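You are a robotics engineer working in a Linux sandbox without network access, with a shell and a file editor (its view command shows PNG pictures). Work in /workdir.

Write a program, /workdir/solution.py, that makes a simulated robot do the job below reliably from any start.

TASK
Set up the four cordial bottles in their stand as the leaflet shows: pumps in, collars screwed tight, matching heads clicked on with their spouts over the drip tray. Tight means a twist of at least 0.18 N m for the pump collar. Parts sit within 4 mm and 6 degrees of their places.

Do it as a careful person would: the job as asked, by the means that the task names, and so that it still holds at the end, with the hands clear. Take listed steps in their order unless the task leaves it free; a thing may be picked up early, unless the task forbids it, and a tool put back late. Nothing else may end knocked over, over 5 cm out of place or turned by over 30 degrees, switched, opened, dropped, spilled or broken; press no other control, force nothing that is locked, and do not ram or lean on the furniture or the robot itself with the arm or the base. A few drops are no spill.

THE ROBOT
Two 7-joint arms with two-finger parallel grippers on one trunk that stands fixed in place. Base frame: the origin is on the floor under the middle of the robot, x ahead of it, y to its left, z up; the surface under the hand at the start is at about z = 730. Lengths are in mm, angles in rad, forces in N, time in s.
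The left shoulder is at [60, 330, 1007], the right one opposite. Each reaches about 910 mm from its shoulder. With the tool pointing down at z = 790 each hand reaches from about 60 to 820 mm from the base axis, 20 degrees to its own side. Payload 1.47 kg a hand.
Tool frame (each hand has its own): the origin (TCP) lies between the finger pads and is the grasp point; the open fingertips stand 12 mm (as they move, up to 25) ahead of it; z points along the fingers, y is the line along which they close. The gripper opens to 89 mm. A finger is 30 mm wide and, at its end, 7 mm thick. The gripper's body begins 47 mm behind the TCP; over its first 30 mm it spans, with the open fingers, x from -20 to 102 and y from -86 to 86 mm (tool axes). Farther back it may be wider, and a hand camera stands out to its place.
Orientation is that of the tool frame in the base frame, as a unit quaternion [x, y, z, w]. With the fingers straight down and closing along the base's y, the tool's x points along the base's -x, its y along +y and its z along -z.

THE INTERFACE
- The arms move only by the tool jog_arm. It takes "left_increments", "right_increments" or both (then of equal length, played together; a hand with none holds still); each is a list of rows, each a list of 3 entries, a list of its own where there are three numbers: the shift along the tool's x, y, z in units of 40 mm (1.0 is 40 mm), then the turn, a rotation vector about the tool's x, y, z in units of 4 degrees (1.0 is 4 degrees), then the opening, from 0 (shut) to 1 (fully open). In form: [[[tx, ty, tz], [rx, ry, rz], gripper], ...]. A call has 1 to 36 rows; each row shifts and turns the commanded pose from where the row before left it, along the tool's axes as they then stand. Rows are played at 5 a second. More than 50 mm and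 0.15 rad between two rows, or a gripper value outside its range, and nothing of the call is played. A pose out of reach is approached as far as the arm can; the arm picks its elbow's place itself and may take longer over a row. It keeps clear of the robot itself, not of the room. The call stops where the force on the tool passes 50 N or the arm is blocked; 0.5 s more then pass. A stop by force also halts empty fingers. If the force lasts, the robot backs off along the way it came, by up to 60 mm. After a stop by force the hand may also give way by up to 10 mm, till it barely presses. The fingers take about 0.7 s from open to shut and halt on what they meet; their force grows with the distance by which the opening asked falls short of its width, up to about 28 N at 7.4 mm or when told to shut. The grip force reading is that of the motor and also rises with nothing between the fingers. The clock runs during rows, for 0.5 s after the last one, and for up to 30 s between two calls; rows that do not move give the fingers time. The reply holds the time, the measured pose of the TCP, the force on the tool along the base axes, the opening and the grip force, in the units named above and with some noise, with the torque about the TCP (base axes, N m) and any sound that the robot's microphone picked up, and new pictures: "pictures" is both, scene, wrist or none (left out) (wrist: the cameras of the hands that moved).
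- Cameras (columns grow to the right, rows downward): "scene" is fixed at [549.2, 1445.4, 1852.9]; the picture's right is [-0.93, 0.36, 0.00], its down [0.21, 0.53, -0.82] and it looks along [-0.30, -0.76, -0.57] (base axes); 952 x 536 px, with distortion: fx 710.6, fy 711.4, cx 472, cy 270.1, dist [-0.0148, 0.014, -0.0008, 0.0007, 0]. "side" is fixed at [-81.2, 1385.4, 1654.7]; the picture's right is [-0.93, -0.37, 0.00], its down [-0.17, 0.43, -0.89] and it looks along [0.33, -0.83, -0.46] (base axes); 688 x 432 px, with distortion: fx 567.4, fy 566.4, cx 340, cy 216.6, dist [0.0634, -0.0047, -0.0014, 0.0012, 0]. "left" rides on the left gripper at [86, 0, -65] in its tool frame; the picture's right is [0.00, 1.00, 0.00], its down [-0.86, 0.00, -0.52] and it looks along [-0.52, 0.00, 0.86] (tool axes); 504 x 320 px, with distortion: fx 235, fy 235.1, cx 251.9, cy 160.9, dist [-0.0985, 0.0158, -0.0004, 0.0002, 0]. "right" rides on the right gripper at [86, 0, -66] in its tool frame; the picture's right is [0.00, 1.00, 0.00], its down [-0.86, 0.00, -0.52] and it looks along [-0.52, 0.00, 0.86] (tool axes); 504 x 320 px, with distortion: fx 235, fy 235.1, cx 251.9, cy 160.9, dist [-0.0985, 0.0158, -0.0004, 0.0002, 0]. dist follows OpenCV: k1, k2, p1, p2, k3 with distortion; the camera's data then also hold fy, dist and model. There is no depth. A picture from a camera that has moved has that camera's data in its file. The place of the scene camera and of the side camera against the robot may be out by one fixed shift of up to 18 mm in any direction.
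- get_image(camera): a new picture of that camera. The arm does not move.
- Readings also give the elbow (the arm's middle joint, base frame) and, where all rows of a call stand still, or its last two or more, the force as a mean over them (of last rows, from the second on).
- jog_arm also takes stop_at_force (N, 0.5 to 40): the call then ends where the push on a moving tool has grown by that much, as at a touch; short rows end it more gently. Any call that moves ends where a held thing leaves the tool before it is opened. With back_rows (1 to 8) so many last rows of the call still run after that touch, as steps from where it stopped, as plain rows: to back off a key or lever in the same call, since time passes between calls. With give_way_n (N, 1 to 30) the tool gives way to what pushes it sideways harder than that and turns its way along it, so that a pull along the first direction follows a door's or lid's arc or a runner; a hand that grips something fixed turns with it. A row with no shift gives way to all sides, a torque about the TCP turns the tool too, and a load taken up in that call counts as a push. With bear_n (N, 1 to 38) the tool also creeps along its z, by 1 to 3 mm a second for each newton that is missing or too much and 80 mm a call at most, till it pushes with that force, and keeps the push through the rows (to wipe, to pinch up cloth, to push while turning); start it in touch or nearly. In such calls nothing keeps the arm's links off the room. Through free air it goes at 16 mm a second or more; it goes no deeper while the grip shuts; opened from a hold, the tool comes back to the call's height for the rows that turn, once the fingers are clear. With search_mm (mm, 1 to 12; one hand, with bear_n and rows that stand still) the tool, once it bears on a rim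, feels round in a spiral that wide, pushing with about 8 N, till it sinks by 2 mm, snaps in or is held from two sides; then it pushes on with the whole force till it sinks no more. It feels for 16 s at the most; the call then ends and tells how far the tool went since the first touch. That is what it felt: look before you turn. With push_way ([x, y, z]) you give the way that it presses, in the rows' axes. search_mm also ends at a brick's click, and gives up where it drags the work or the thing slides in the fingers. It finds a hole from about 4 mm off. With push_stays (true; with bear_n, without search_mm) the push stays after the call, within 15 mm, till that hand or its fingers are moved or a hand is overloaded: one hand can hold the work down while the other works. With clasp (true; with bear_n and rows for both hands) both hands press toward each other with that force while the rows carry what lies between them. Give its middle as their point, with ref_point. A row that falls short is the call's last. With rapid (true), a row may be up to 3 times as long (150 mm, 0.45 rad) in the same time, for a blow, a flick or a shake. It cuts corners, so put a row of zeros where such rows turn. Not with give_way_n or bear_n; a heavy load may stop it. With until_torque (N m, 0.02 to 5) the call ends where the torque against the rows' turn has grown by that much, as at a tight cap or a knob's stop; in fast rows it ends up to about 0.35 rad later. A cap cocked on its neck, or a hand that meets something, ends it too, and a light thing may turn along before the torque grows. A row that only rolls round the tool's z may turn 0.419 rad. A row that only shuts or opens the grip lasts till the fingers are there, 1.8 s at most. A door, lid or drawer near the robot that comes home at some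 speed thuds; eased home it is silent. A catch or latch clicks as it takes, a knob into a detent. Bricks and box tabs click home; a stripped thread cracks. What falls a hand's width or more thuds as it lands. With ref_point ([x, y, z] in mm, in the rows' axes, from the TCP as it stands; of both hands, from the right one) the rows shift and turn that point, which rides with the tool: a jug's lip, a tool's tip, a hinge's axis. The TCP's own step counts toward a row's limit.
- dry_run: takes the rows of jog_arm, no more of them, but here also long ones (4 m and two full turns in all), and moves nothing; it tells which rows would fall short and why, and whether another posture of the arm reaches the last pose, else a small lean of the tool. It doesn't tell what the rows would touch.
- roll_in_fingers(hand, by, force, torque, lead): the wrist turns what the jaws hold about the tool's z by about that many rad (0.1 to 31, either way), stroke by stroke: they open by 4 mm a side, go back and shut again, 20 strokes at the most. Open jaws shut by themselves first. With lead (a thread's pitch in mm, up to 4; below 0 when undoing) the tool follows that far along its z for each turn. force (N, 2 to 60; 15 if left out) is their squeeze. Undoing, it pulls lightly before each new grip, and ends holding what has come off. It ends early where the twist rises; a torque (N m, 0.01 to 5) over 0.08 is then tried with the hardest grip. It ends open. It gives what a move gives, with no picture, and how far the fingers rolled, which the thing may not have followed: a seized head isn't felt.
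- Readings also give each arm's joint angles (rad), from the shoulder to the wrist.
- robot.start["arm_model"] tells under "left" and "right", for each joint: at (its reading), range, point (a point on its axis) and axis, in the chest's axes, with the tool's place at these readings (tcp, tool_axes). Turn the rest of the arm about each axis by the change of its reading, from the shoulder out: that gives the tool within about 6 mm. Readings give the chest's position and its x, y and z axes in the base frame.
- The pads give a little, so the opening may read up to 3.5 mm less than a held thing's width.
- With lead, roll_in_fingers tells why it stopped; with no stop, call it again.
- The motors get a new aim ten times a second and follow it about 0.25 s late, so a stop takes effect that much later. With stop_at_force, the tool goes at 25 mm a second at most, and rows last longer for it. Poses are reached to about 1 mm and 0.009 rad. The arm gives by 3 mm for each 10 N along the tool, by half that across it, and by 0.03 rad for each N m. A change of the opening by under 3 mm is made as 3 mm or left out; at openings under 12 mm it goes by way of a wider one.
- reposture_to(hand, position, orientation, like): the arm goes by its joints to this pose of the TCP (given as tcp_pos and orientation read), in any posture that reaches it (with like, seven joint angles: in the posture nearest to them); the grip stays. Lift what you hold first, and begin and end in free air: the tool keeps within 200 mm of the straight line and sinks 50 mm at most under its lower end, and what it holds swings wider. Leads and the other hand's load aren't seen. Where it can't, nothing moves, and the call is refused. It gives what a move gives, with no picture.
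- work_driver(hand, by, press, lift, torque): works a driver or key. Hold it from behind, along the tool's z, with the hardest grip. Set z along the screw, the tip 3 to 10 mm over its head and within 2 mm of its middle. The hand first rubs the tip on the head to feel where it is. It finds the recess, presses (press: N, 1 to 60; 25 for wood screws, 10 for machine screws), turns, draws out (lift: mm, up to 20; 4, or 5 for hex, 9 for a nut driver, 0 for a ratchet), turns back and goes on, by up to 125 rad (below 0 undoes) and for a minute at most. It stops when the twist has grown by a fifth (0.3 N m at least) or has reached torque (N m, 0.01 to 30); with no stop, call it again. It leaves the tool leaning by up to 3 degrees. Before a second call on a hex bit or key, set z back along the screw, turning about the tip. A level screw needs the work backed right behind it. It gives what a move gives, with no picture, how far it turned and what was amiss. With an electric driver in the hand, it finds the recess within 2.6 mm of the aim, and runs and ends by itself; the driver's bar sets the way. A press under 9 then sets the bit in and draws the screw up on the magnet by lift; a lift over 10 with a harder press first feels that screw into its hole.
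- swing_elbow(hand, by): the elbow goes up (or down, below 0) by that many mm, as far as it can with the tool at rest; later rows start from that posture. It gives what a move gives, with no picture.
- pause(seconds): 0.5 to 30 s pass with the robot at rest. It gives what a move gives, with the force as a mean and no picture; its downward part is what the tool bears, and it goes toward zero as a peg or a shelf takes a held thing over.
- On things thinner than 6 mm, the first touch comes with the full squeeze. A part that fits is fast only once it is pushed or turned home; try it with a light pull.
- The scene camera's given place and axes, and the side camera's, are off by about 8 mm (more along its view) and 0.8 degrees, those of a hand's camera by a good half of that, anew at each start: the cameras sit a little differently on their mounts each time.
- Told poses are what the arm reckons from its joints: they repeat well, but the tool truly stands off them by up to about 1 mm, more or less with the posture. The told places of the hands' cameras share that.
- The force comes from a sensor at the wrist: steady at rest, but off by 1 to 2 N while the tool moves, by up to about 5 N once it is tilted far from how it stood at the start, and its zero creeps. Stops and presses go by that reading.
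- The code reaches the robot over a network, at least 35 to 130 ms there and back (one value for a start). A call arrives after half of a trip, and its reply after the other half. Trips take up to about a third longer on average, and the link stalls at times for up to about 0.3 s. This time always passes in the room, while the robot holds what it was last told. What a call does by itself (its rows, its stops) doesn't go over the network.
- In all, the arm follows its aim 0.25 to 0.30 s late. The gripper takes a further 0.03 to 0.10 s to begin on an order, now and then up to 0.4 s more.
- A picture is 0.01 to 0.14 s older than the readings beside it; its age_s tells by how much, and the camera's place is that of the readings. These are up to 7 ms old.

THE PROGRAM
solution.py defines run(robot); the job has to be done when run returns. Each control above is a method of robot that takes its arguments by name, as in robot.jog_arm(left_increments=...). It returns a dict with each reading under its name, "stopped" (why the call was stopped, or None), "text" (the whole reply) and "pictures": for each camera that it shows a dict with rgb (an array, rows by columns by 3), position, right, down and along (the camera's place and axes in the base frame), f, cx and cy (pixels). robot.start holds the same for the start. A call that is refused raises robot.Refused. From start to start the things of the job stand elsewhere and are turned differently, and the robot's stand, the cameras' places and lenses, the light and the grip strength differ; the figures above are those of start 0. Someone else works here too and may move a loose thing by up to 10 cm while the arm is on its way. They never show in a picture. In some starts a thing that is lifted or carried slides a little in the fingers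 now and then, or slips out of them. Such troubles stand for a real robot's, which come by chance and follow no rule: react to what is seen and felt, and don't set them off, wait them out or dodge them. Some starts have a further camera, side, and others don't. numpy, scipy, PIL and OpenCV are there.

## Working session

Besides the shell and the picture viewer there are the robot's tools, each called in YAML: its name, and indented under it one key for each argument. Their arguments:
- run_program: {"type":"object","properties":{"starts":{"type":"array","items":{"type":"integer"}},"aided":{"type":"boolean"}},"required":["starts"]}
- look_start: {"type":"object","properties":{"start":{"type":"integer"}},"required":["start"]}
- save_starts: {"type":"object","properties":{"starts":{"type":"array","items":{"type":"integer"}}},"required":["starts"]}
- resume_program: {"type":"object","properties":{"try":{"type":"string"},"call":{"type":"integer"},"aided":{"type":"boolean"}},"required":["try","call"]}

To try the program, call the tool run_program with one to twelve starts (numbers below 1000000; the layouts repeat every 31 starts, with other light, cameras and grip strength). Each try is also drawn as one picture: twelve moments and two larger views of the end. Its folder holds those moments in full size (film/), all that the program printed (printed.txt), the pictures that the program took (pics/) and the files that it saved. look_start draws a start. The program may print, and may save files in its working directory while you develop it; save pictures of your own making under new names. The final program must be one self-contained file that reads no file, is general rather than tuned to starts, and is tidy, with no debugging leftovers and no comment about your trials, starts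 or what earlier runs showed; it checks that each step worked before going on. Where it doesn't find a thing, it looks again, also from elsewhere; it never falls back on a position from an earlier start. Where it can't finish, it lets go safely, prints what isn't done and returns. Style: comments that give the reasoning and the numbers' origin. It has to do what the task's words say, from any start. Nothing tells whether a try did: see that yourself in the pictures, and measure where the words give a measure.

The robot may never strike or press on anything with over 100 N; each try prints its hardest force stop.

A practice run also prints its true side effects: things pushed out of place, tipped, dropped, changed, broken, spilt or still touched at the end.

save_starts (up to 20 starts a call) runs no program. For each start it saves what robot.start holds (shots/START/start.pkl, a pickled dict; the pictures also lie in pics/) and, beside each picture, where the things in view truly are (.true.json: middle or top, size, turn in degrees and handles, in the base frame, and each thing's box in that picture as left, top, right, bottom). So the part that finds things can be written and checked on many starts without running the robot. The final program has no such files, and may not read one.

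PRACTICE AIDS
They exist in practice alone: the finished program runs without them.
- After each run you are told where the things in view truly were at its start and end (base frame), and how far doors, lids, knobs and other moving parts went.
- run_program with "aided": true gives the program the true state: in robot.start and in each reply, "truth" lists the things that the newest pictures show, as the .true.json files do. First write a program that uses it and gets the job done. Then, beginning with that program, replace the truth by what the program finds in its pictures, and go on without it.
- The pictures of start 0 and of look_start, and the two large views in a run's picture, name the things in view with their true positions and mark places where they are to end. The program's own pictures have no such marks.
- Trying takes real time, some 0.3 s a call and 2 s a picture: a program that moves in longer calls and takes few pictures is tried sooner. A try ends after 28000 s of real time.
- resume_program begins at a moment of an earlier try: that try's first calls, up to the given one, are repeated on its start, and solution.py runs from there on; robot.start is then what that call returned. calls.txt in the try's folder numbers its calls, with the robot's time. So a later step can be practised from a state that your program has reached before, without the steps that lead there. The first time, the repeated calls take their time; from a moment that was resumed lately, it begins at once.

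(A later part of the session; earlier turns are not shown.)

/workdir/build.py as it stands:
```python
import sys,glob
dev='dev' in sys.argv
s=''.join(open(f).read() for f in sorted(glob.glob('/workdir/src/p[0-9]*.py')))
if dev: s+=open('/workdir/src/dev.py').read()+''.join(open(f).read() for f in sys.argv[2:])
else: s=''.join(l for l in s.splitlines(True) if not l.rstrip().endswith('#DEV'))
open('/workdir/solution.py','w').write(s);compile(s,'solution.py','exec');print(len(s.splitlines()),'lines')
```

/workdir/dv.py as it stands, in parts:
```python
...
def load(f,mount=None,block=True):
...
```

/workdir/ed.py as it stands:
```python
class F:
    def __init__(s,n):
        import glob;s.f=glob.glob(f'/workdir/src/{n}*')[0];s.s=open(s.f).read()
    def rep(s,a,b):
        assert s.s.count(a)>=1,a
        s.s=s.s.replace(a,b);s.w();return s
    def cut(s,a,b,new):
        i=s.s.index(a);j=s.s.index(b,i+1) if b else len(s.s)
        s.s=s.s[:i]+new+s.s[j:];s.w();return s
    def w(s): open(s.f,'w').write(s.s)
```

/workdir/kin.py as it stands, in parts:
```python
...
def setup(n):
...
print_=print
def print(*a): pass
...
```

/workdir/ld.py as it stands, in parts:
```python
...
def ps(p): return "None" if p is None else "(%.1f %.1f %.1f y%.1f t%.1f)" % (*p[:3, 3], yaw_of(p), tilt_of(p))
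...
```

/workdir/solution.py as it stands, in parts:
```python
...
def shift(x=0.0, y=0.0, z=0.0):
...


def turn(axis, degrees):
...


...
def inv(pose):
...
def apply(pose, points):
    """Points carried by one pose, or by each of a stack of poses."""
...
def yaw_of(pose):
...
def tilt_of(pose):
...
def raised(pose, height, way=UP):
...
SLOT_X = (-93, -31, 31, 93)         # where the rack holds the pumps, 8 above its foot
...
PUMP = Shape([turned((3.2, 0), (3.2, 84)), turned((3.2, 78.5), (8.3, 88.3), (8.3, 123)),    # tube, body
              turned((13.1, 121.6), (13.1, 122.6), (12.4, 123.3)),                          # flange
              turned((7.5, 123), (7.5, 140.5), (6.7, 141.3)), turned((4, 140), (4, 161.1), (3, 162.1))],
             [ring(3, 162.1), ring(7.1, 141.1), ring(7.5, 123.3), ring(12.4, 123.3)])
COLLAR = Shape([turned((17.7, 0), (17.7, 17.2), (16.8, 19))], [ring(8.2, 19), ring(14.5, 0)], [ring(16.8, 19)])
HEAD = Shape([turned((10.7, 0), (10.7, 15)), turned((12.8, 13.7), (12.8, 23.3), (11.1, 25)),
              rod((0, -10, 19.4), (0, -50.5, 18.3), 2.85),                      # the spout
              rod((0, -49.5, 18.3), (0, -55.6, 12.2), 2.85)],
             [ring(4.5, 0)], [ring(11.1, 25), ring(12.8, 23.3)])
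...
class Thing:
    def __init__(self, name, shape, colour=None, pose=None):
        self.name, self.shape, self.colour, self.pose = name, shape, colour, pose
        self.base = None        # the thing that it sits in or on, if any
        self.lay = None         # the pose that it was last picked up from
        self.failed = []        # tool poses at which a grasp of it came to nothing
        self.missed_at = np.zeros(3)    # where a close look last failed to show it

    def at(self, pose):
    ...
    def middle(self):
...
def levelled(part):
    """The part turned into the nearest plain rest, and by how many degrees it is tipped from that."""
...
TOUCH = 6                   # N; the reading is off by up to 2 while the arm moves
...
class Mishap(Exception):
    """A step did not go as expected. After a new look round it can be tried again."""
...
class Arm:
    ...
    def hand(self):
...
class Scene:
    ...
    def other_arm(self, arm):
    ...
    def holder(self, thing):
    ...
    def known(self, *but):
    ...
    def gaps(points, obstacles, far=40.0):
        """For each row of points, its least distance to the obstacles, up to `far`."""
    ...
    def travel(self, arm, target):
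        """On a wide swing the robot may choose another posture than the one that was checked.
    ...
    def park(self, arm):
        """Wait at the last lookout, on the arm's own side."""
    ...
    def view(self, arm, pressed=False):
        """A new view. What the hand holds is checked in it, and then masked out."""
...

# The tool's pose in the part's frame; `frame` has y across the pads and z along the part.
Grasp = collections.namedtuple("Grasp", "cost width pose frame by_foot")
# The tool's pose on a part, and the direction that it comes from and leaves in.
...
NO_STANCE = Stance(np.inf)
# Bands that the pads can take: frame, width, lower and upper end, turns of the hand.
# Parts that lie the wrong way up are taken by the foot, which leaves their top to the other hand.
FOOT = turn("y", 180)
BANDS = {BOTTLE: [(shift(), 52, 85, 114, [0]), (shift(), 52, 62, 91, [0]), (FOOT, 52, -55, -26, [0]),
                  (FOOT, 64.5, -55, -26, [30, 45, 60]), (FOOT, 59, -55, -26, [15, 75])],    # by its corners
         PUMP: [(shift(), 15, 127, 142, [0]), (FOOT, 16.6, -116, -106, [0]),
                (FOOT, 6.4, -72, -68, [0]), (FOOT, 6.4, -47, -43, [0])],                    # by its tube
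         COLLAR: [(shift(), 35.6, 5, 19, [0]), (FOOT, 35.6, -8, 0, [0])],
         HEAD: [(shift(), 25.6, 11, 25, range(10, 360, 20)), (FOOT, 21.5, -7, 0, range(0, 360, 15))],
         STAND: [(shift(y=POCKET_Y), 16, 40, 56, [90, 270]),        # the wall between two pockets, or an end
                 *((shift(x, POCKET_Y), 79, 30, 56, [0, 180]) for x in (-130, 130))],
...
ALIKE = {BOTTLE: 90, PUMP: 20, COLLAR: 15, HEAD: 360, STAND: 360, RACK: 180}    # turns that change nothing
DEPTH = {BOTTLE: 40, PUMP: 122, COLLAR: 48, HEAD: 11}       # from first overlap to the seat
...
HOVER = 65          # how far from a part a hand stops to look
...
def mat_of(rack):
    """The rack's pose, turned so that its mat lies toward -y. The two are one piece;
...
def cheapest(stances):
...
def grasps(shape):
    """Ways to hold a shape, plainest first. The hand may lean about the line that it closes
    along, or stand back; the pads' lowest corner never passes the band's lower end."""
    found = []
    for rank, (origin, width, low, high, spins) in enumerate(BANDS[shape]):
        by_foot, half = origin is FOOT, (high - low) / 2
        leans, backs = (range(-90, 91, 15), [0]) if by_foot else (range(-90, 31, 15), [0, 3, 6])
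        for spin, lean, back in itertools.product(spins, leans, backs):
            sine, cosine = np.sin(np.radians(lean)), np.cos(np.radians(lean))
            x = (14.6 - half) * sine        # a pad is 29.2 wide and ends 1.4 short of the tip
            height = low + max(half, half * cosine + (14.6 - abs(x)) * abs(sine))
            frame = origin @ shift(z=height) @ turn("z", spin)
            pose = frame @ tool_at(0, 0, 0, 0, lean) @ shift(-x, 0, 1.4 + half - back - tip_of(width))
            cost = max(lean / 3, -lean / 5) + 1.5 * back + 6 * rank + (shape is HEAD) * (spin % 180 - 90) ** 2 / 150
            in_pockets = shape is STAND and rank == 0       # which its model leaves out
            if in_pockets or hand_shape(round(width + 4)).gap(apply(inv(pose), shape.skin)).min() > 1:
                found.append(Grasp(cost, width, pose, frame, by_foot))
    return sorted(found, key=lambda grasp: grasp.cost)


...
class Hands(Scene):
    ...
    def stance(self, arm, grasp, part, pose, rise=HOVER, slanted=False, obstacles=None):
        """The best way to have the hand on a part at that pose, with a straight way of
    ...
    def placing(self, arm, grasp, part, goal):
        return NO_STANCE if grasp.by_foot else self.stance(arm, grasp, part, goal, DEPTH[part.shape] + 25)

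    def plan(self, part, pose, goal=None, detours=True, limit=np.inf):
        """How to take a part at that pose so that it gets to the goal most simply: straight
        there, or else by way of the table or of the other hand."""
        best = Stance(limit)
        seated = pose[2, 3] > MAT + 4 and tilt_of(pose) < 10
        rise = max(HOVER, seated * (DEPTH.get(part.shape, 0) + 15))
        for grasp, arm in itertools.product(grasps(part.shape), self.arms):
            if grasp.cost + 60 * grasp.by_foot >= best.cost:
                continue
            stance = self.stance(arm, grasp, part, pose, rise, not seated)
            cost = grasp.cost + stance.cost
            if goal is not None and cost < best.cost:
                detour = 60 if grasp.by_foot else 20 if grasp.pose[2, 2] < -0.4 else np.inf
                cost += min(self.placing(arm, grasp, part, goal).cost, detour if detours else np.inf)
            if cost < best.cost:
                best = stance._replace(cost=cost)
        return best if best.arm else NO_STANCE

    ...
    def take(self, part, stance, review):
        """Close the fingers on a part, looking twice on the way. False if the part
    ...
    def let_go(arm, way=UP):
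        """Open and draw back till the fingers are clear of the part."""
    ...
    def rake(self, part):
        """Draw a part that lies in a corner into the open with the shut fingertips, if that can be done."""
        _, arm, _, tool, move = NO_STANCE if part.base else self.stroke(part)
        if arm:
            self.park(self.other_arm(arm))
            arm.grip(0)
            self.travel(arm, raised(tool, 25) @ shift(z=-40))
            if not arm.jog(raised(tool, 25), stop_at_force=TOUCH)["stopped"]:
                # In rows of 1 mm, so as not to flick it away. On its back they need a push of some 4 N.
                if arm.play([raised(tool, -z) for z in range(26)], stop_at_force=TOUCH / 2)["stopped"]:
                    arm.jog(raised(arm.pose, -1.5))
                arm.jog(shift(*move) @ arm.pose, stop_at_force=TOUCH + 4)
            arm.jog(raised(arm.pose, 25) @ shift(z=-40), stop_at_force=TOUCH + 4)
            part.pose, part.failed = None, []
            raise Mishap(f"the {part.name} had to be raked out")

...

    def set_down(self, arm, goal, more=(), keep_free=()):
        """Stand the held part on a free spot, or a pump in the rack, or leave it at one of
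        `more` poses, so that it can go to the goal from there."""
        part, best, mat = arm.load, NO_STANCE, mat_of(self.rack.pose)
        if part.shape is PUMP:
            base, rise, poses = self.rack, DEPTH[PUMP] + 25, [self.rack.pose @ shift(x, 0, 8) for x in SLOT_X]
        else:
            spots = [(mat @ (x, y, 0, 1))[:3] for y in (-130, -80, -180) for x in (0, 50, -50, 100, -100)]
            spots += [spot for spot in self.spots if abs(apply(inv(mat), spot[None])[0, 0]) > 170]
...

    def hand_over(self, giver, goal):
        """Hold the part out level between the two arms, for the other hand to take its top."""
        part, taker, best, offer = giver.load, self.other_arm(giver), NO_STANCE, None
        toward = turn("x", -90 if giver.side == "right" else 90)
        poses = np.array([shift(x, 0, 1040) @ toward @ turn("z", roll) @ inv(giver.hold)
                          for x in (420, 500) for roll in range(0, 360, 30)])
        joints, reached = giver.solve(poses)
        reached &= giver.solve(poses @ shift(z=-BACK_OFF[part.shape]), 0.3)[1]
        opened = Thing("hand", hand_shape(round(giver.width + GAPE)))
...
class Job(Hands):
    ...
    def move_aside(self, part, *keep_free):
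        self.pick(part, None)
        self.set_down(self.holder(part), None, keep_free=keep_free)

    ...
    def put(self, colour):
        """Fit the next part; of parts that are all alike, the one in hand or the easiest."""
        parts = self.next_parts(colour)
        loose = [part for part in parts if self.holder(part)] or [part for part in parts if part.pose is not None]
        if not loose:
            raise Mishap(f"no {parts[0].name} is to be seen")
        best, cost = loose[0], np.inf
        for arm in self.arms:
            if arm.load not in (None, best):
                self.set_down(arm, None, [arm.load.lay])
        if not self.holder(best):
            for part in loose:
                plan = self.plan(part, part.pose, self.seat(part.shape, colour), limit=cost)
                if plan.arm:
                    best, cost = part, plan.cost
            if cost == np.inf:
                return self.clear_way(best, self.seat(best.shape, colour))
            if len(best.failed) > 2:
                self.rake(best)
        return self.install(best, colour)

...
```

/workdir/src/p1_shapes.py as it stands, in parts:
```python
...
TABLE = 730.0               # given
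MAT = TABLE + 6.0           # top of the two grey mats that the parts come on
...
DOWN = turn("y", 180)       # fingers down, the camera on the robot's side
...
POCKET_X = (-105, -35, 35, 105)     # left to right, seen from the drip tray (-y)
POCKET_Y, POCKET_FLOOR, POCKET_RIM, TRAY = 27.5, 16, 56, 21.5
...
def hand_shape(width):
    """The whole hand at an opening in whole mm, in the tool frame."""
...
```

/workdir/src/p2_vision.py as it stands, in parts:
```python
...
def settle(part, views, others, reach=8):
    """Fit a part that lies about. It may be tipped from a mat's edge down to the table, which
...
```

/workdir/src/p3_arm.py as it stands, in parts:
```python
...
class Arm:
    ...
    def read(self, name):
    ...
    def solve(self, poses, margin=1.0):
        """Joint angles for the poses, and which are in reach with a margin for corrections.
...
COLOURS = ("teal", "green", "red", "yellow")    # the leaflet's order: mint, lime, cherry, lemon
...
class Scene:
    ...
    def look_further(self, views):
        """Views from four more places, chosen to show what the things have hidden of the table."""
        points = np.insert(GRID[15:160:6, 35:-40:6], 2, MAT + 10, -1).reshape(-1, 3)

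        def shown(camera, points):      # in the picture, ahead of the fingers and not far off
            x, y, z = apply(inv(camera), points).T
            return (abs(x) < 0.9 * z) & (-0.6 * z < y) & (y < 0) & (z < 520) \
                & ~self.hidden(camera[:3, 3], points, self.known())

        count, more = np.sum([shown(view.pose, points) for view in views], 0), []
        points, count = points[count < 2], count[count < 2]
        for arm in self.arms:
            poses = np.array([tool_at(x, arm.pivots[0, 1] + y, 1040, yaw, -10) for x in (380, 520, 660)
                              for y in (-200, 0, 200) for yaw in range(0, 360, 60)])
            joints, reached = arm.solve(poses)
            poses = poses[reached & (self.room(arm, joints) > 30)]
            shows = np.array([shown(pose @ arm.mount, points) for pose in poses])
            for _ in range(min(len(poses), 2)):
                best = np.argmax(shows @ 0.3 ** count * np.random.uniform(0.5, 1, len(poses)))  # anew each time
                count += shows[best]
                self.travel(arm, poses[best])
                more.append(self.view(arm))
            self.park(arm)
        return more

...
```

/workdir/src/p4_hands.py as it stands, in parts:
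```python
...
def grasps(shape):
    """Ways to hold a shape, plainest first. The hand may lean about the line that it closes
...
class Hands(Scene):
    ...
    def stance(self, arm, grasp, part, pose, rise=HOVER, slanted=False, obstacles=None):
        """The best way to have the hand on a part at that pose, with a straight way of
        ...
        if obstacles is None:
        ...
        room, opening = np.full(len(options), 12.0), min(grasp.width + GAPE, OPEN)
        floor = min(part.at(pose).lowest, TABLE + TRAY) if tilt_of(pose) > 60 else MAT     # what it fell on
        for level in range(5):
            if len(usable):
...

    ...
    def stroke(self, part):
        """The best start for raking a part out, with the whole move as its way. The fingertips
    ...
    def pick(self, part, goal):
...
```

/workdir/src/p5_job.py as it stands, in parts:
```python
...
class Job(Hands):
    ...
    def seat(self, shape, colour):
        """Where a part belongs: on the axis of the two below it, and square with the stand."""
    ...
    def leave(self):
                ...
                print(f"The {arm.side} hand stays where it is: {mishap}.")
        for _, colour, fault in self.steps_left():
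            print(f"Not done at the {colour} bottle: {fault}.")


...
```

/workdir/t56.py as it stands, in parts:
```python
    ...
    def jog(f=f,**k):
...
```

```bash
cd /workdir && cat > e4.py <<'EOF'
from ed import F
f=F('p4')
f.rep('''# The tool's pose in the part's frame; `frame` has y across the pads and z along the part.
Grasp = collections.namedtuple("Grasp", "cost width pose frame by_foot")''',
'''# The tool's pose in the part's frame; `frame` has y across the pads and z along the band that they take.
Grasp = collections.namedtuple("Grasp", "cost width pose frame by_foot rough")''')
f.rep('''# Parts that lie the wrong way up are taken by the foot, which leaves their top to the other hand.
FOOT = turn("y", 180)
''','''# Parts that lie the wrong way up are taken by the foot, which leaves their top to the other hand.
# Bands across a part's axis give a rough hold, which only serves to lift it out of a corner.
FOOT, ACROSS = turn("y", 180), turn("x", 90)
''')
f.rep('''         COLLAR: [(shift(), 35.6, 5, 19, [0]), (FOOT, 35.6, -8, 0, [0])],
         HEAD: [(shift(), 25.6, 11, 25, range(10, 360, 20)), (FOOT, 21.5, -7, 0, range(0, 360, 15))],
''','''         COLLAR: [(shift(), 35.6, 5, 19, [0]), (FOOT, 35.6, -8, 0, [0]),
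                  (shift(z=9.5) @ ACROSS, 19, -6, 6, [0])],                                 # by its ends
         HEAD: [(shift(), 25.6, 11, 25, range(10, 360, 20)), (FOOT, 21.5, -7, 0, range(0, 360, 15)),
                *((shift(z=12.5) @ side, 25, -5, 5, [0, 180]) for side in (ACROSS, inv(ACROSS))),
                (shift(z=18.8) @ ACROSS, 5.7, 26, 38, range(0, 360, 30))],                  # by its spout
''')
f.rep('''        by_foot, half = origin is FOOT, (high - low) / 2
        leans, backs = (range(-90, 91, 15), [0]) if by_foot else (range(-90, 31, 15), [0, 3, 6])
''','''        by_foot, rough, half = origin is FOOT, abs(origin[2, 2]) < 0.5, (high - low) / 2
        leans, backs = (range(-90, 91, 15), [0]) if by_foot or rough else (range(-90, 31, 15), [0, 3, 6])
''')
f.rep('''            cost = max(lean / 3, -lean / 5) + 1.5 * back + 6 * rank + (shape is HEAD) * (spin % 180 - 90) ** 2 / 150
''','''            cost = max(lean / 3, -lean / 5) + 1.5 * back + 6 * rank
            cost += 80 if rough else (shape is HEAD) * (spin % 180 - 90) ** 2 / 150
''')
f.rep("found.append(Grasp(cost, width, pose, frame, by_foot))","found.append(Grasp(cost, width, pose, frame, by_foot, rough))")
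f.rep('''        return NO_STANCE if grasp.by_foot else self.stance(arm, grasp, part, goal, DEPTH[part.shape] + 25)
''','''        if grasp.by_foot or grasp.rough:
            return NO_STANCE
        return self.stance(arm, grasp, part, goal, DEPTH[part.shape] + 25)
''')
f.rep("detour = 60 if grasp.by_foot else 20 if grasp.pose[2, 2] < -0.4 else np.inf",
      "detour = 60 if grasp.by_foot else 20 if grasp.rough or grasp.pose[2, 2] < -0.4 else np.inf")
f.cut("    def set_down(","    def hand_over(",'''    def free_places(self, part, keep_free):
        """Lists of poses that a part could be left at, the best list first: standing, which a pump
        does in the rack, then level in the way it lay, then just as it lay."""
        mat = mat_of(self.rack.pose)
        spots = [(mat @ (x, y, 0, 1))[:3] for y in (-130, -80, -180) for x in (0, 50, -50, 100, -100)]
        spots += [spot for spot in self.spots if abs(apply(inv(mat), spot[None])[0, 0]) > 170]

        def free(poses, base=None):
            around = [*self.known(part, base), *keep_free]
            return [pose for pose in poses if self.gaps(apply(pose, part.shape.skin)[None], around) > 20]

        if part.shape is PUMP:
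            yield free([self.rack.pose @ shift(x, 0, 8) for x in SLOT_X], self.rack)
        else:
            yield free([shift(*spot) @ turn("z", yaw_of(self.stand.pose) + yaw)
                        for spot in spots for yaw in range(0, ALIKE[part.shape], 45)])
        for lying in (levelled(part.at(part.lay))[0], part.at(part.lay)):
            yield free([shift(*spot) @ turn("z", yaw) @ shift(*-lying.middle[:2], -lying.lowest) @ lying.pose
                        for spot in spots for yaw in range(0, 360, 90)])
        yield [part.lay]

    def set_down(self, arm, goal, keep_free=()):
        """Leave the held part on a free place, so that it can go to the goal from there."""
        part, best = arm.load, NO_STANCE
        rise = DEPTH[PUMP] + 25 if part.shape is PUMP else HOVER
        for poses in self.free_places(part, keep_free):
            for pose in poses:
                if best.cost > 4 and (stance := self.stance(arm, arm.grasp, part, pose, rise)).cost < best.cost:
                    onward = min(self.plan(part, pose, goal, False, min(best.cost - stance.cost, 20)).cost, 50)
                    best = cheapest([best, stance._replace(cost=stance.cost + onward)])
            if best.arm:
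                break
        else:
            raise Mishap(f"there is no place to set the {part.name} down")
        self.park(self.other_arm(arm))
        self.travel(arm, raised(best.tool, rise))
        self.view(arm)
        tool = best.tool @ inv(arm.grasp.pose) @ inv(arm.hold)
        arm.jog(raised(tool, rise - 20), stop_at_force=TOUCH)
        arm.jog(raised(tool, -8), stop_at_force=TOUCH / 2)
        early = arm.pose[2, 3] > tool[2, 3] + 15
        if early and not part.balked:       # if it does so again after a look round, it is held amiss
            part.balked = True
            arm.jog(raised(tool, rise))
            raise Mishap(f"something is in the way of setting the {part.name} down")
        self.let_go(arm)
        part.pose, part.balked = best.tool @ inv(arm.grasp.pose), False
        if part.shape is PUMP and self.gaps(part.middle[None], [self.rack]) < 40 and tilt_of(part.pose) < 1:
            part.base = self.rack
        if early or not part.base and (levelled(part)[1] > 1 or part.shape is PUMP):
            part.pose = part.base = None
            raise Mishap(f"the {part.name} may have toppled where it was set down")

''')
f=F('p2')
f.rep('''        self.lay = None         # the pose that it was last picked up from
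''','''        self.lay = None         # the pose that it was last picked up or raked from
        self.balked = False     # whether it has met something while being set down
''')
f=F('p4')
f.rep("            part.pose, part.failed = None, []\n","            part.lay, part.pose, part.failed = part.pose, None, []\n")
f=F('p5')
f.rep("self.set_down(self.holder(part), None, keep_free=keep_free)","self.set_down(self.holder(part), None, keep_free)")
f.rep("self.set_down(arm, None, [arm.load.lay])","self.set_down(arm, None)")
EOF
python3 e4.py && python3 build.py dev && cp solution_051.py solution.py; cat t56.py; cat v/q1.txt v/q2.txt
```

```text
2200 lines
import sys;A=sys.argv[1:];sys.argv=sys.argv[:1]
exec(open('/workdir/kin.py').read().split("if __name__=='__main__':\n  for")[0])
for n in map(int,A):
    OUT=[];J,R=setup(n);W=[];f=R.jog_arm
    def jog(f=f,**k):
        r=f(**k);a=J.arms['right_increments' in k];j=r[a.side+'_joint angles']
        if 'stop_at_force' in k and abs(j[5])<0.25: W.append('%s(%.2f,%.2f)'%(a.load.name.split()[-1][0] if a.load else '-',j[5],j[1]))
        return r
    R.jog_arm=jog
    try: J.work()
    except Mishap as e: OUT.append('CRASH %s'%e)
    print_(n,R.n,[o for o in OUT if ":" not in o or int(o.split(":")[1][1:])>14][:12],W[:4],flush=True)
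   plain 0.61 tumbled 0.61 0 ok   020_start135 red head S[217 -44] z18 t0 err 0.7 0 agr 0.61 23s
   plain 0.26 tumbled 0.30 2 NONE 021_start156 pump S[-35  26] z117 t0 28s
   plain 0.53 tumbled 0.45 4 ok   021_start157 collar S[-21 223] z15 t0 err 0.7 0 agr 0.53 17s
   plain 0.49 tumbled 0.40 1 ok   020_start148 collar S[ -3 334] z15 t0 err 0.5 0 agr 0.49 18s
3 ok   021_start157 pump S[-101  375] z95 t0 err 0.2 0 agr 0.50 0s
   plain 0.56 tumbled 0.57 5 ok   021_start157 green head S[ 57 399] z18 t0 err 0.7 0 agr 0.56 22s
   plain 0.29 tumbled 0.56 7 ok   021_start160 pump S[-113 -118] z9 t85 err 2.4 2 agr 0.56 22s
```

```bash
cd /workdir && cat > e5.py <<'EOF'
from ed import F
f=F('p4')
f.rep("        for poses in self.free_places(part, keep_free):\n","        for rank, poses in enumerate(self.free_places(part, keep_free)):\n")
f.cut('''        part.pose, part.balked = best.tool''','''    def hand_over(''','''        part.pose, part.balked = None, False
        if early or rank:
            raise Mishap(f"the {part.name} may have toppled or rolled where it was set down")
        part.pose, part.base = best.tool @ inv(arm.grasp.pose), self.rack if part.shape is PUMP else None

''')
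f.rep('''        floor = min(part.at(pose).lowest, TABLE + TRAY) if tilt_of(pose) > 60 else MAT     # what it fell on
''','''        floor = np.clip(part.at(pose).lowest, TABLE - 3 if tilt_of(pose) > 60 else MAT, TABLE + TRAY)
''')
f=F('p5')
f.cut('''        for arm in self.arms:
            try:
                if arm.load:
                    self.set_down(arm, None)''','''        for _, colour, fault in''','''        for arm in 3 * self.arms:       # a second or third go may get past a mishap
            try:
                if arm.load:
                    self.set_down(arm, None)
                self.park(arm)
            except Mishap as mishap:
                print(f"While leaving: {mishap}.")
''')
EOF
python3 e5.py; cat kin.py; cat t51.py
```

```text
# kinematic dry run of the planner on true layouts: kin.py starts...
exec(open('/workdir/ld.py').read().split('if __name__')[0])
import types
from lay import truth
VERB='-v' in sys.argv
def log(*a):
    if VERB or a[0]=='MISHAP': OUT.append(' '.join(map(str,a)))
class Fake:
    class Refused(Exception): pass
    def __init__(s,n): s.start=pickle.load(open(f'shots/{n%31}/start.pkl','rb'));s.n=0;s.w=0
    def st(s,a,pose,j=None):
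        if j is None:
            J_,ok=a.solve([pose],0);j=J_[0]
            if not ok[0]: OUT.append('JOG out of reach '+ps(pose@DOWN))
        s.n+=1
        return {a.side+'_tcp_pos':pose[:3,3],a.side+'_orientation':Rotation.from_matrix(pose[:3,:3]).as_quat(),a.side+'_joint angles':j,'stopped':None,'text':'snap'}
    def reposture_to(s,hand,position,orientation,like):
        p=shift(*position);p[:3,:3]=Rotation.from_quat(orientation).as_matrix();return s.st(s.J.arms[hand=='right'],p,np.array(like))
    def jog_arm(s,**k):
        a=s.J.arms['right_increments' in k];p=a.pose
        for t,r,g in k[a.side+'_increments']: p=p@from_step(np.r_[40*np.array(t),np.radians(4*np.array(r))])
        if a.load and k.get('stop_at_force')==TOUCH/2: p=raised(p,3)
        elif a.load and k.get('stop_at_force')==TOUCH:
            lo=TABLE+POCKET_FLOOR+HEIGHT[a.load.shape]+6*(a.load.shape is COLLAR);p=raised(p,max(0,lo-(p@a.hold)[2,3]))
        R=s.st(a,p);R[a.side+'_gripper_width']=g*89 if g else (a.grasp.width if a.load else s.w);R['stopped']='torque' if 'until_torque' in k else None;return R
    def roll_in_fingers(s,hand,**k):
        a=s.J.arms[hand=='right'];return dict(s.st(a,raised(a.pose,-6)),stopped='torque asked for',**{'fingers rolled':11.8})
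def setup(n):
    R=Fake(n);J=Job(R);R.J=J
    for a in J.arms: a.mount=NOM
    T=true_things(truth(n));K=pickle.load(open(f'v/known{n}.pkl','rb')) if os.path.exists(f'v/known{n}.pkl') else None
    for i,t in enumerate(J.things):
        if K: t.pose=K[i]
        else:
            c=[x for x in T if x.shape is t.shape and x.colour==t.colour]
            if c: t.pose=c[0].pose;T.remove(c[0])
        if t.shape is PUMP: t.base=J.rack
        if t.shape is COLLAR and t.pose[2,2]<-.9: t.pose=t.pose@shift(z=19)@turn('y',180)
    def survey():
        J.park(J.arms[1])
        for a in J.arms:
            for l in LOOKOUTS[a.side]: J.travel(a,tool_at(*l))
        return []
    J.survey=survey;J.review=lambda *a:0;J.view=lambda *a:None;J.refit=lambda *a,**k:True
    tk=J.take
    def take(part,st,rev):
        R.w=st.grasp.width;OUT.append('%s%s:%s%.0f'%(part.colour[0] if part.shape in(BOTTLE,HEAD) else '',part.name.split()[-1][0].upper(),st.arm.side[0],st.cost)+(' '+ps(st.tool@DOWN) if VERB else ''));return tk(part,st,lambda *a:0)
    J.take=take
    for nm in ('set_down','hand_over','slide'):
        def w(*a,f=getattr(J,nm),nm=nm,**k): OUT.append(nm);return f(*a,**k)
        setattr(J,nm,w)
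    return J,R
fitted=lambda t,*a,**k:t
agreement=matched=lambda *a:1
spun=lambda *a:[]
print_=print
def print(*a): pass
if __name__=='__main__':
  for n in [int(a) for a in sys.argv[1:] if a!='-v']:
    OUT=[];t0=time.time();J,R=setup(n)
    try: J.work()
    except Mishap as e: OUT.append('CRASH %s'%e)
    print_(n,'%.0fs'%(time.time()-t0),R.n,('\n' if VERB else ' ').join(OUT),flush=True)
# offline coverage of grasp / rake for parts that rest against things: t51.py seed count
import sys;A=sys.argv[1:];sys.argv=sys.argv[:1]
exec(open('/workdir/kin.py').read().split("if __name__=='__main__':\n  for")[0])
OUT=[];rng=np.random.default_rng(int(A[0]))
def case():
    n=int(rng.integers(31));J,R=setup(n);J.home={J.rack:J.rack.pose,J.stand:J.stand.pose};J.pockets=dict(zip(COLOURS,POCKET_X));lvl=int(rng.choice([0,1,1,1,2,3]))
    for l in range(lvl):
        for c in COLOURS:
            p=J.next_parts(c)[0];p.pose=J.seat(p.shape,c);p.base=J.stand;J.stacks[c].append(p)
    for c in COLOURS[1:]:
        p=J.next_parts(c)[0];p.pose=J.seat(p.shape,c);p.base=J.stand;J.stacks[c].append(p)
    p=J.next_parts('teal')[0];p.base=None;big=J.known(*J.things[3:])
    while 1:
        rest=RESTS[p.shape][int(rng.integers(p.shape in(PUMP,BOTTLE),len(RESTS[p.shape])))][0]
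        p.pose=shift(J.rack.pose[0,3]+rng.uniform(-200,120),rng.uniform(J.rack.pose[1,3]-100,J.stand.pose[1,3]+200))@turn('z',rng.uniform(0,360))@rest
        L=apply(inv(J.stand.pose),p.middle[None])[0];M=apply(inv(mat_of(J.rack.pose)),p.middle[None])[0]
        z=TABLE+TRAY if abs(L[0])<130 and -60<L[1]<-12 else MAT if abs(M[0])<140 and -260<M[1]<30 else TABLE
        p.pose=raised(p.pose,z-p.lowest);sk=apply(p.pose,p.shape.skin)
        if J.gaps(sk,J.known(p))>0 and J.gaps(sk,big)<5: return n,J,p,L,M,min(big,key=lambda t:J.gaps(sk,[t])).name
if __name__=='__main__':
  for k in range(int(A[1])):
    n,J,p,L,M,near=case();s='%d %s at %s S%s R%s:'%(n,p.name.split()[-1],near[-5:],L[:2].round().astype(int),M[:2].round().astype(int));t0=time.time()
    if len(A)>2 and k not in eval(A[2]): continue
    for i in range(5):
        pl=J.plan(p,p.pose,J.seat(p.shape,'teal'))
        if pl.arm: s+=' grasp';break
        class Hit(Exception): pass
        def ma(q,*a): q.pose=None
        def rk(q): raise Hit
        J.move_aside=ma;J.rake=rk;J.slide=lambda t,g:(p.lowest>MAT-2 and setattr(p,'pose',g@inv(t.pose)@p.pose),J.move(t,g))
        try: J.clear_way(p,J.seat(p.shape,'teal'));s+=' clear';continue
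        except Hit: pass
        st=J.stroke(p)
        if not st.arm: s+=' NONE(%d ways)'%len(J.ways_out(p));break
        s+=' rake(%.0f,%.0f)'%tuple(p.middle[:2])
        try: J.park(J.other_arm(st.arm));st.arm.robot.w=0;st.arm.grip(0);J.travel(st.arm,raised(st.tool,25)@shift(z=-40));st.arm.jog(shift(*st.way)@st.arm.pose);J.park(st.arm)
        except Mishap as m: s+=' NOWAY'
        p.pose=raised(p.pose,RAKE,st.way/norm(st.way))
    else: s+=' STILL'
    print_(s,'%.0fs'%(time.time()-t0),flush=True)
```

```bash
cd /workdir && cat > t64.py <<'EOF'
# offline: can logged falls (as found by the bench) be fetched?  t64.py PKL[,PKL] [cases]
import sys;A=sys.argv[1:];sys.argv=sys.argv[:1]
exec(open('/workdir/kin.py').read().split("if __name__=='__main__':\n  for")[0])
C=pickle.load(open('cases.pkl','rb'));F={}
for n in A[0].split(','): F.update(pickle.load(open(f'v/{n}.pkl','rb')))
for k in [int(a) for a in A[1:]] or sorted(F):
    if F[k] is None: continue
    c=C[k];OUT=[];J,R=setup(int(c['run'].split('start')[1])%31);t0=time.process_time()
    for t,p in zip(J.things,c['poses']): t.pose=p
    p=J.things[c['i']];p.pose=F[k];p.base=None;J.pockets=dict(zip(COLOURS,POCKET_X));J.home={J.rack:J.rack.pose,J.stand:J.stand.pose}
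    L=apply(inv(J.stand.pose),p.middle[None])[0]
    if len(A)==1 and J.gaps(apply(p.pose,p.shape.skin),J.known(p))>15: continue
    goal=J.seat(p.shape,p.colour if p.colour in COLOURS else 'teal');pl=J.plan(p,p.pose,goal)
    s='%d %s %s S%s t%.0f: '%(k,c['run'],p.name,L.round().astype(int),tilt_of(p.pose))
    if pl.arm:
        s+='%s w%.1f cost %.0f '%('ROUGH' if pl.grasp.rough else 'foot' if pl.grasp.by_foot else 'top',pl.grasp.width,pl.cost)
        try:
            J.pick(p,goal)
            if pl.grasp.rough: J.set_down(J.holder(p),goal)
        except Mishap as m: s+=str(m)
    else: s+='rake' if J.stroke(p).arm else 'NOTHING'
    print_(s,OUT,'%.0fs'%(time.process_time()-t0),flush=True)
EOF
python3 bench.py q3 146 148 103 79 117 144 24 && python3 t64.py q3 146 148 103 79 117 144 24; wc -l v/q1.txt v/q2.txt
```

```text
   plain 0.43 tumbled 0.54 146 ok   053_start313 green head S[ 26 -27] z57 t83 err 0.6 0 agr 0.54 38s
   plain 0.50 tumbled 0.56 148 ok   053_start313 green head S[ 26 -17] z55 t80 err 1.0 0 agr 0.56 38s
   plain 0.43 tumbled 0.58 103 ok   041_start35 red head S[220   7] z24 t81 err 2.4 0 agr 0.58 22s
   plain 0.21 tumbled 0.33    plain 0.19 tumbled 0.44 79 NONE 030_start39 pump S[-33  98] z45 t58 75s
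   plain 0.25 tumbled 0.63 117 ok   041_start43 pump S[-77 -47] z45 t58 err 0.7 1 agr 0.63 29s
   plain 0.63 tumbled 0.62 144 ok   052_start312 green bottle S[ 36 -71] z48 t70 err 0.5 1 agr 0.63 23s
   plain 0.19 tumbled 0.62 24 ok   021_start174 green bottle S[-48  49] z118 t33 err 0.9 0 agr 0.54 34s
146 053_start313 green head S[ 26 -27  57] t83: ROUGH w5.7 cost 153  ['gH:r153', 'set_down'] 40s
148 053_start313 green head S[ 26 -18  55] t80: rake [] 15s
103 041_start35 red head S[218   9  24] t81: rake [] 11s
117 041_start43 pump S[-78 -46  45] t57: foot w16.6 cost 86  ['P:l86'] 6s
144 052_start312 green bottle S[ 36 -71  48] t69: foot w52.0 cost 84  ['gB:l84'] 4s
24 021_start174 green bottle S[-48  49 119] t33: top w52.0 cost 1  ['gB:l1'] 0s
  14 v/q1.txt
  15 v/q2.txt
  29 total
```

```bash
cd /workdir && cat > t65.py <<'EOF'
import sys;A=sys.argv[1:];sys.argv=sys.argv[:1]
exec(open('/workdir/kin.py').read().split("if __name__=='__main__':\n  for")[0])
C=pickle.load(open('cases.pkl','rb'));F=pickle.load(open(f'v/{A[0]}.pkl','rb'))
for k in [int(a) for a in A[1:]]:
    c=C[k];OUT=[];J,R=setup(int(c['run'].split('start')[1])%31)
    for t,p in zip(J.things,c['poses']): t.pose=p
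    p=J.things[c['i']];p.pose=F[k];p.base=None
    print_(k,ps(p.pose),'stand',ps(J.stand.pose),'rack',ps(J.rack.pose),'local',(inv(J.stand.pose)@p.pose).round(2)[:3].tolist(),len(grasps(p.shape)))
    rows=[]
    for g in grasps(p.shape):
        tool=p.pose@g.pose
        if tool[2,2]>0.1: continue
        for gape in (16,8):
            sk=apply(tool,hand_shape(round(g.width+gape)).skin);gs={t.name:J.gaps(sk,[t]) for t in J.known(p)};n=min(gs,key=gs.get)
            rows.append((round(float(gs[n]),1),n,gape,g.width,round(g.cost),round(sk[:,2].min()-TABLE),[int(a.solve([tool])[1][0]) for a in J.arms],ps(tool@DOWN)))
    for r in sorted(rows,reverse=True)[:14]: print_('  ',r)
    print_('  reachable:')
    for r in [r for r in sorted(rows,reverse=True) if any(r[6])][:8]: print_('  ',r)
EOF
python3 t65.py q3 148 103
```

```text
148 (591.7 -51.9 762.8 y2.3 t80.2) stand (619.8 -19.1 730.0 y-93.5 t0.0) rack (662.2 -329.5 736.0 y89.6 t0.0) local [[-0.09, -0.15, -0.98, 34.56], [0.93, -0.38, -0.03, -26.04], [-0.37, -0.91, 0.17, 32.83]] 702
   (1.5, 'stand', 16, 25, 122, -17, [1, 1], '(578.5 -41.9 780.5 y-24.6 t68.4)')
   (1.5, 'stand', 16, 25, 110, 24, [1, 0], '(578.5 -41.9 780.5 y155.4 t68.4)')
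   (0.9, 'stand', 8, 25, 122, -17, [1, 1], '(578.5 -41.9 780.5 y-24.6 t68.4)')
   (0.9, 'stand', 8, 25, 110, 24, [1, 0], '(578.5 -41.9 780.5 y155.4 t68.4)')
   (-3.7, 'stand', 8, 25.6, 64, 14, [1, 1], '(579.1 -15.2 777.8 y-116.9 t57.6)')
   (-4.3, 'stand', 16, 25, 117, 18, [1, 1], '(583.3 -42.8 784.5 y-14.4 t53.7)')
   (-4.3, 'stand', 16, 25, 107, 25, [1, 1], '(583.3 -42.8 784.5 y165.6 t53.7)')
   (-4.7, 'stand', 8, 25, 117, 18, [1, 1], '(583.3 -42.8 784.5 y-14.4 t53.7)')
   (-4.7, 'stand', 8, 25, 107, 25, [1, 1], '(583.3 -42.8 784.5 y165.6 t53.7)')
   (-4.8, 'stand', 16, 25.6, 64, 11, [1, 1], '(579.1 -15.2 777.8 y-116.9 t57.6)')
   (-5.3, 'stand', 8, 21.5, 60, 14, [0, 1], '(579.1 -61.8 777.1 y-91.7 t39.1)')
   (-5.3, 'stand', 8, 21.5, 48, 14, [1, 1], '(579.1 -61.8 777.1 y88.3 t39.1)')
   (-5.8, 'stand', 8, 21.5, 74, 10, [1, 1], '(575.4 -61.0 773.4 y-91.7 t53.7)')
   (-5.8, 'stand', 8, 21.5, 62, 10, [1, 1], '(575.4 -61.0 773.4 y88.3 t53.7)')
  reachable:
   (1.5, 'stand', 16, 25, 122, -17, [1, 1], '(578.5 -41.9 780.5 y-24.6 t68.4)')
   (1.5, 'stand', 16, 25, 110, 24, [1, 0], '(578.5 -41.9 780.5 y155.4 t68.4)')
   (0.9, 'stand', 8, 25, 122, -17, [1, 1], '(578.5 -41.9 780.5 y-24.6 t68.4)')
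   (0.9, 'stand', 8, 25, 110, 24, [1, 0], '(578.5 -41.9 780.5 y155.4 t68.4)')
   (-3.7, 'stand', 8, 25.6, 64, 14, [1, 1], '(579.1 -15.2 777.8 y-116.9 t57.6)')
   (-4.3, 'stand', 16, 25, 117, 18, [1, 1], '(583.3 -42.8 784.5 y-14.4 t53.7)')
   (-4.3, 'stand', 16, 25, 107, 25, [1, 1], '(583.3 -42.8 784.5 y165.6 t53.7)')
   (-4.7, 'stand', 8, 25, 117, 18, [1, 1], '(583.3 -42.8 784.5 y-14.4 t53.7)')
103 (620.2 -54.5 746.7 y86.4 t81.5) stand (596.9 138.0 730.0 y-86.2 t0.0) rack (686.3 -179.6 736.0 y86.9 t0.0) local [[-0.27, -0.87, 0.42, 193.62], [0.03, -0.44, -0.9, 10.45], [0.96, -0.22, 0.15, 16.74]] 702
   (8.0, 'stand', 16, 25.6, 48, 1, [1, 1], '(587.2 -57.2 765.9 y39.0 t42.6)')
   (7.4, 'collar', 16, 25.6, 26, -21, [1, 1], '(579.3 -68.9 756.8 y83.3 t69.4)')
   (7.4, 'collar', 16, 25.6, 24, -16, [1, 1], '(581.9 -65.5 757.1 y69.0 t65.1)')
   (7.1, 'collar', 16, 25.6, 29, -15, [1, 1], '(579.2 -64.7 758.4 y69.0 t65.1)')
   (7.1, 'collar', 16, 25.6, 21, -22, [1, 1], '(582.1 -68.9 755.7 y83.3 t69.4)')
   (6.9, 'collar', 16, 25.6, 20, -17, [1, 1], '(584.5 -66.2 755.8 y69.0 t65.1)')
   (6.5, 'collar', 16, 25.6, 17, -23, [1, 1], '(584.9 -68.9 754.7 y83.3 t69.4)')
   (5.8, 'stand', 16, 25.6, 44, -2, [1, 1], '(588.6 -58.7 763.6 y39.0 t42.6)')
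   (5.5, 'collar', 16, 25.6, 13, -38, [1, 1], '(581.5 -68.5 753.6 y88.2 t79.2)')
   (5.2, 'teal head', 16, 25.6, 25, -22, [1, 1], '(582.1 -68.9 755.7 y-96.7 t69.4)')
   (5.2, 'collar', 8, 25.6, 48, 3, [1, 1], '(587.2 -57.2 765.9 y39.0 t42.6)')
   (5.0, 'collar', 16, 25.6, 45, -3, [1, 1], '(583.2 -62.2 764.1 y49.4 t45.6)')
   (4.9, 'teal head', 16, 25.6, 21, -23, [1, 1], '(584.9 -68.9 754.7 y-96.7 t69.4)')
   (4.9, 'collar', 16, 25.6, 18, -37, [1, 1], '(578.6 -68.4 754.2 y88.2 t79.2)')
  reachable:
   (8.0, 'stand', 16, 25.6, 48, 1, [1, 1], '(587.2 -57.2 765.9 y39.0 t42.6)')
   (7.4, 'collar', 16, 25.6, 26, -21, [1, 1], '(579.3 -68.9 756.8 y83.3 t69.4)')
   (7.4, 'collar', 16, 25.6, 24, -16, [1, 1], '(581.9 -65.5 757.1 y69.0 t65.1)')
   (7.1, 'collar', 16, 25.6, 29, -15, [1, 1], '(579.2 -64.7 758.4 y69.0 t65.1)')
   (7.1, 'collar', 16, 25.6, 21, -22, [1, 1], '(582.1 -68.9 755.7 y83.3 t69.4)')
   (6.9, 'collar', 16, 25.6, 20, -17, [1, 1], '(584.5 -66.2 755.8 y69.0 t65.1)')
   (6.5, 'collar', 16, 25.6, 17, -23, [1, 1], '(584.9 -68.9 754.7 y83.3 t69.4)')
   (5.8, 'stand', 16, 25.6, 44, -2, [1, 1], '(588.6 -58.7 763.6 y39.0 t42.6)')
```

```bash
cd /workdir && cat > e6.py <<'EOF'
from ed import F
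f=F('p4')
f.rep('''        for spin, lean, back in itertools.product(spins, leans, backs):
''','''        for spin, lean, back, aside in itertools.product(spins, leans, backs, (0, -9, 9) if rough else [0]):
''')
f.rep("@ shift(-x, 0, 1.4 + half","@ shift(aside - x, 0, 1.4 + half")
f.rep("+ 1.5 * back + 6 * rank\n","+ 1.5 * back + abs(aside) / 2 + 6 * rank\n")
f.rep('''    along, or stand back; the pads' lowest corner never passes the band's lower end."""''','''    along, or stand back or aside; the pads' lowest corner never passes the band's lower end."""''')
EOF
python3 e6.py; python3 t64.py q3 146 148;  cat v/q1.txt v/q2.txt | grep -v " ok "; wc -l v/q1.txt v/q2.txt
```

```text
146 053_start313 green head S[ 26 -27  57] t83: ROUGH w5.7 cost 141 the green head may have toppled or rolled where it was set down ['gH:l141', 'set_down'] 49s
148 053_start313 green head S[ 26 -18  55] t80: rake [] 20s
   plain 0.26 tumbled 0.30 2 NONE 021_start156 pump S[-35  26] z117 t0 28s
   plain 0.25 tumbled 0.32 10 NONE 021_start163 pump S[-35  28] z117 t0 32s
   plain 0.22 tumbled 0.23 14 NONE 021_start166 collar S[36 28] z159 t0 35s
   plain 0.25 tumbled 0.27 16 NONE 021_start167 collar S[105  27] z159 t0 34s
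   plain 0.18 tumbled 0.33    plain 0.12 tumbled 0.35 20 NONE 021_start170 pump S[-107   29] z117 t0 80s
   plain 0.20 tumbled 0.21 11 NONE 021_start163 collar S[35 28] z159 t0 34s
   plain 0.26 tumbled 0.28 13 NONE 021_start166 pump S[-106   29] z117 t0 33s
   plain 0.23 tumbled 0.32 15 NONE 021_start167 pump S[-107   27] z117 t0 30s
   plain 0.19 tumbled 0.34    plain 0.17 tumbled 0.36 21 NONE 021_start170 collar S[-35  27] z159 t0 79s
   plain 0.25 tumbled 0.34 29 NONE 021_start178 pump S[-105   28] z117 t0 34s
  20 v/q1.txt
  19 v/q2.txt
  39 total
```

```bash
cd /workdir && python3 t65.py q3 148 | cut -c1-150 | head -16
```

```text
148 (591.7 -51.9 762.8 y2.3 t80.2) stand (619.8 -19.1 730.0 y-93.5 t0.0) rack (662.2 -329.5 736.0 y89.6 t0.0) local [[-0.09, -0.15, -0.98, 34.56], [0.
   (2.2, 'red bottle', 8, 5.7, 134, 40, [1, 1], '(590.4 -40.4 806.4 y-14.4 t53.7)')
   (2.1, 'red bottle', 16, 5.7, 134, 40, [1, 1], '(590.4 -40.4 806.4 y-14.4 t53.7)')
   (2.0, 'stand', 16, 25, 114, 32, [1, 0], '(581.8 -43.4 788.7 y155.4 t68.4)')
   (1.8, 'stand', 16, 5.7, 138, 4, [1, 1], '(587.9 -39.4 801.2 y-24.6 t68.4)')
   (1.8, 'stand', 8, 25, 126, -9, [1, 1], '(581.8 -43.4 788.7 y-24.6 t68.4)')
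   (1.8, 'stand', 8, 25, 114, 32, [1, 0], '(581.8 -43.4 788.7 y155.4 t68.4)')
   (1.7, 'stand', 8, 5.7, 138, 4, [1, 1], '(587.9 -39.4 801.2 y-24.6 t68.4)')
   (1.5, 'stand', 16, 25, 122, -17, [1, 1], '(578.5 -41.9 780.5 y-24.6 t68.4)')
   (1.5, 'stand', 16, 25, 110, 24, [1, 0], '(578.5 -41.9 780.5 y155.4 t68.4)')
   (1.4, 'stand', 16, 25, 126, -9, [1, 1], '(581.8 -43.4 788.7 y-24.6 t68.4)')
   (1.2, 'stand', 16, 25, 122, 11, [1, 1], '(578.0 -41.4 777.4 y-14.4 t53.7)')
   (1.2, 'stand', 16, 25, 112, 18, [1, 1], '(578.0 -41.4 777.4 y165.6 t53.7)')
   (1.2, 'stand', 8, 5.7, 126, 46, [1, 0], '(587.9 -39.4 801.2 y155.4 t68.4)')
   (1.0, 'stand', 16, 5.7, 126, 45, [1, 0], '(587.9 -39.4 801.2 y155.4 t68.4)')
  reachable:
```

```bash
cd /workdir && cat > e7.py <<'EOF'
from ed import F
f=F('p4')
f.rep('''        leans, backs = (range(-90, 91, 15), [0]) if by_foot or rough else (range(-90, 31, 15), [0, 3, 6])
        for spin, lean, back, aside in itertools.product(spins, leans, backs, (0, -9, 9) if rough else [0]):
''','''        leans = range(-90, 91 if by_foot or rough else 31, 15)
        offsets = [(0, 0), (5, 0), (2, -9), (2, 9)] if rough else [(0, 0)] if by_foot else [(0, 0), (3, 0), (6, 0)]
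        for spin, lean, (back, aside) in itertools.product(spins, leans, offsets):
''')
f.rep("(shift(z=12.5) @ side, 25, -5, 5, [0, 180])","(shift(z=12.5) @ side, 25, -3, 5, [0, 180])")
EOF
python3 e7.py; python3 t64.py q3 146 148;  python3 t65.py q3 148 | cut -c1-150 | head -6
```

```text
146 053_start313 green head S[ 26 -27  57] t83: ROUGH w5.7 cost 144 the green head may have toppled or rolled where it was set down ['gH:r144', 'set_down'] 56s
148 053_start313 green head S[ 26 -18  55] t80: ROUGH w25.0 cost 144 the green head may have toppled or rolled where it was set down ['gH:l144', 'set_down'] 40s
148 (591.7 -51.9 762.8 y2.3 t80.2) stand (619.8 -19.1 730.0 y-93.5 t0.0) rack (662.2 -329.5 736.0 y89.6 t0.0) local [[-0.09, -0.15, -0.98, 34.56], [0.
   (6.3, 'stand', 16, 25, 130, -13, [1, 1], '(573.6 -42.5 784.6 y-24.6 t68.4)')
   (6.3, 'stand', 16, 25, 118, 28, [1, 0], '(573.6 -42.5 784.6 y155.4 t68.4)')
   (5.7, 'stand', 8, 25, 130, -13, [1, 1], '(573.6 -42.5 784.6 y-24.6 t68.4)')
   (5.7, 'stand', 8, 25, 118, 28, [1, 0], '(573.6 -42.5 784.6 y155.4 t68.4)')
   (4.8, 'stand', 8, 25, 130, -6, [1, 1], '(579.7 -43.9 791.7 y-24.6 t68.4)')
```

```bash
cd /workdir && cat > e8.py <<'EOF'
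from ed import F
f=F('p2')
f.rep('''    """Fit a part that lies about. It may be tipped from a mat's edge down to the table, which
    makes 11 degrees or more; a fit within 7 degrees of a plain rest is levelled. Pictures
    tell height poorly, so it is only used to choose between the table and a mat."""''',
'''    """Fit a part that lies about. It may be tipped from a mat's edge down to the table, which
    makes 11 to 22 degrees; a fit within 7 degrees of a plain rest is levelled. Pictures
    tell height poorly, so it is only used to choose between the table and a mat."""''')
f.rep('''        part.pose = raised(part.pose, (MAT if part is level and part.lowest > TABLE + 3 else TABLE) - part.lowest)
''','''        on_mat = part.lowest > TABLE + 3 and not 7 <= tipped < 30
        part.pose = raised(part.pose, (MAT if on_mat else TABLE) - part.lowest)
''')
f=F('p3')
f.rep('''                score, pose = leaning
''','''                score, pose = leaning[0], settle(thing.at(leaning[1]), views, others, 2).pose
''')
EOF
python3 e8.py; sleep 560; wc -l v/q1.txt v/q2.txt
```

```text
   54 v/q1.txt
   53 v/q2.txt
  107 total
```

```bash
cd /workdir; pgrep -af bench.py; wc -l v/q1.txt v/q2.txt; cat v/q1.txt v/q2.txt | grep -v " ok " | sed 's/   plain/ p/g; s/tumbled/t/g'; grep -n "on_mat\|settle(thing.at(leaning" src/*.py; cmp solution.py solution_051.py && echo safe build in place
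```

```text
   75 v/q1.txt
   74 v/q2.txt
  149 total
 p 0.26 t 0.30 2 NONE 021_start156 pump S[-35  26] z117 t0 28s
 p 0.25 t 0.32 10 NONE 021_start163 pump S[-35  28] z117 t0 32s
 p 0.22 t 0.23 14 NONE 021_start166 collar S[36 28] z159 t0 35s
 p 0.25 t 0.27 16 NONE 021_start167 collar S[105  27] z159 t0 34s
 p 0.18 t 0.33  p 0.12 t 0.35 20 NONE 021_start170 pump S[-107   29] z117 t0 80s
 p 0.30 t 0.41 44 BAD  028_start135 collar S[  44 -149] z9 t180 err 2.8 60 agr 0.41 20s
 p 0.34 t 0.39 50 NEAR 029_start32 collar S[ 131 -296] z15 t180 err 0.6 22 agr 0.39 17s
 p 0.40 t 0.63 52 NEAR 029_start33 pump S[-69 138] z11 t88 err 5.1 1 agr 0.63 22s
 p 0.59 t 0.63 96 NEAR 040_start274 teal head S[154  41] z16 t169 err 2.6 11 agr 0.59 22s
 p 0.30 t 0.37 130 NEAR 041_start50 collar S[271 187] z9 t0 err 1.5 15 agr 0.37 17s
 p 0.20 t 0.21 11 NONE 021_start163 collar S[35 28] z159 t0 34s
 p 0.26 t 0.28 13 NONE 021_start166 pump S[-106   29] z117 t0 33s
 p 0.23 t 0.32 15 NONE 021_start167 pump S[-107   27] z117 t0 30s
 p 0.19 t 0.34  p 0.17 t 0.36 21 NONE 021_start170 collar S[-35  27] z159 t0 79s
 p 0.25 t 0.34 29 NONE 021_start178 pump S[-105   28] z117 t0 34s
 p 0.21 t 0.34  p 0.19 t 0.36 79 NONE 030_start39 pump S[-33  98] z45 t58 72s
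 p 0.34 t 0.38 99 BAD  041_start32 collar S[ 68 -87] z9 t180 err 1.0 44 agr 0.38 16s
 p 0.33 t 0.43 105 BAD  041_start35 collar S[  67 -173] z9 t180 err 2.5 44 agr 0.43 16s
 p 0.29 t 0.38 121 NEAR 041_start46 teal head S[-167   40] z9 t81 err 12.0 3 agr 0.38 21s
 p 0.25 t 0.34  p 0.16 t 0.33 133 NONE 041_start55 pump S[269  28] z16 t81 68s
src/p2_vision.py:325:        on_mat = part.lowest > TABLE + 3 and not 7 <= tipped < 30
src/p2_vision.py:326:        part.pose = raised(part.pose, (MAT if on_mat else TABLE) - part.lowest)
src/p3_arm.py:571:                score, pose = leaning[0], settle(thing.at(leaning[1]), views, others, 2).pose
safe build in place
```

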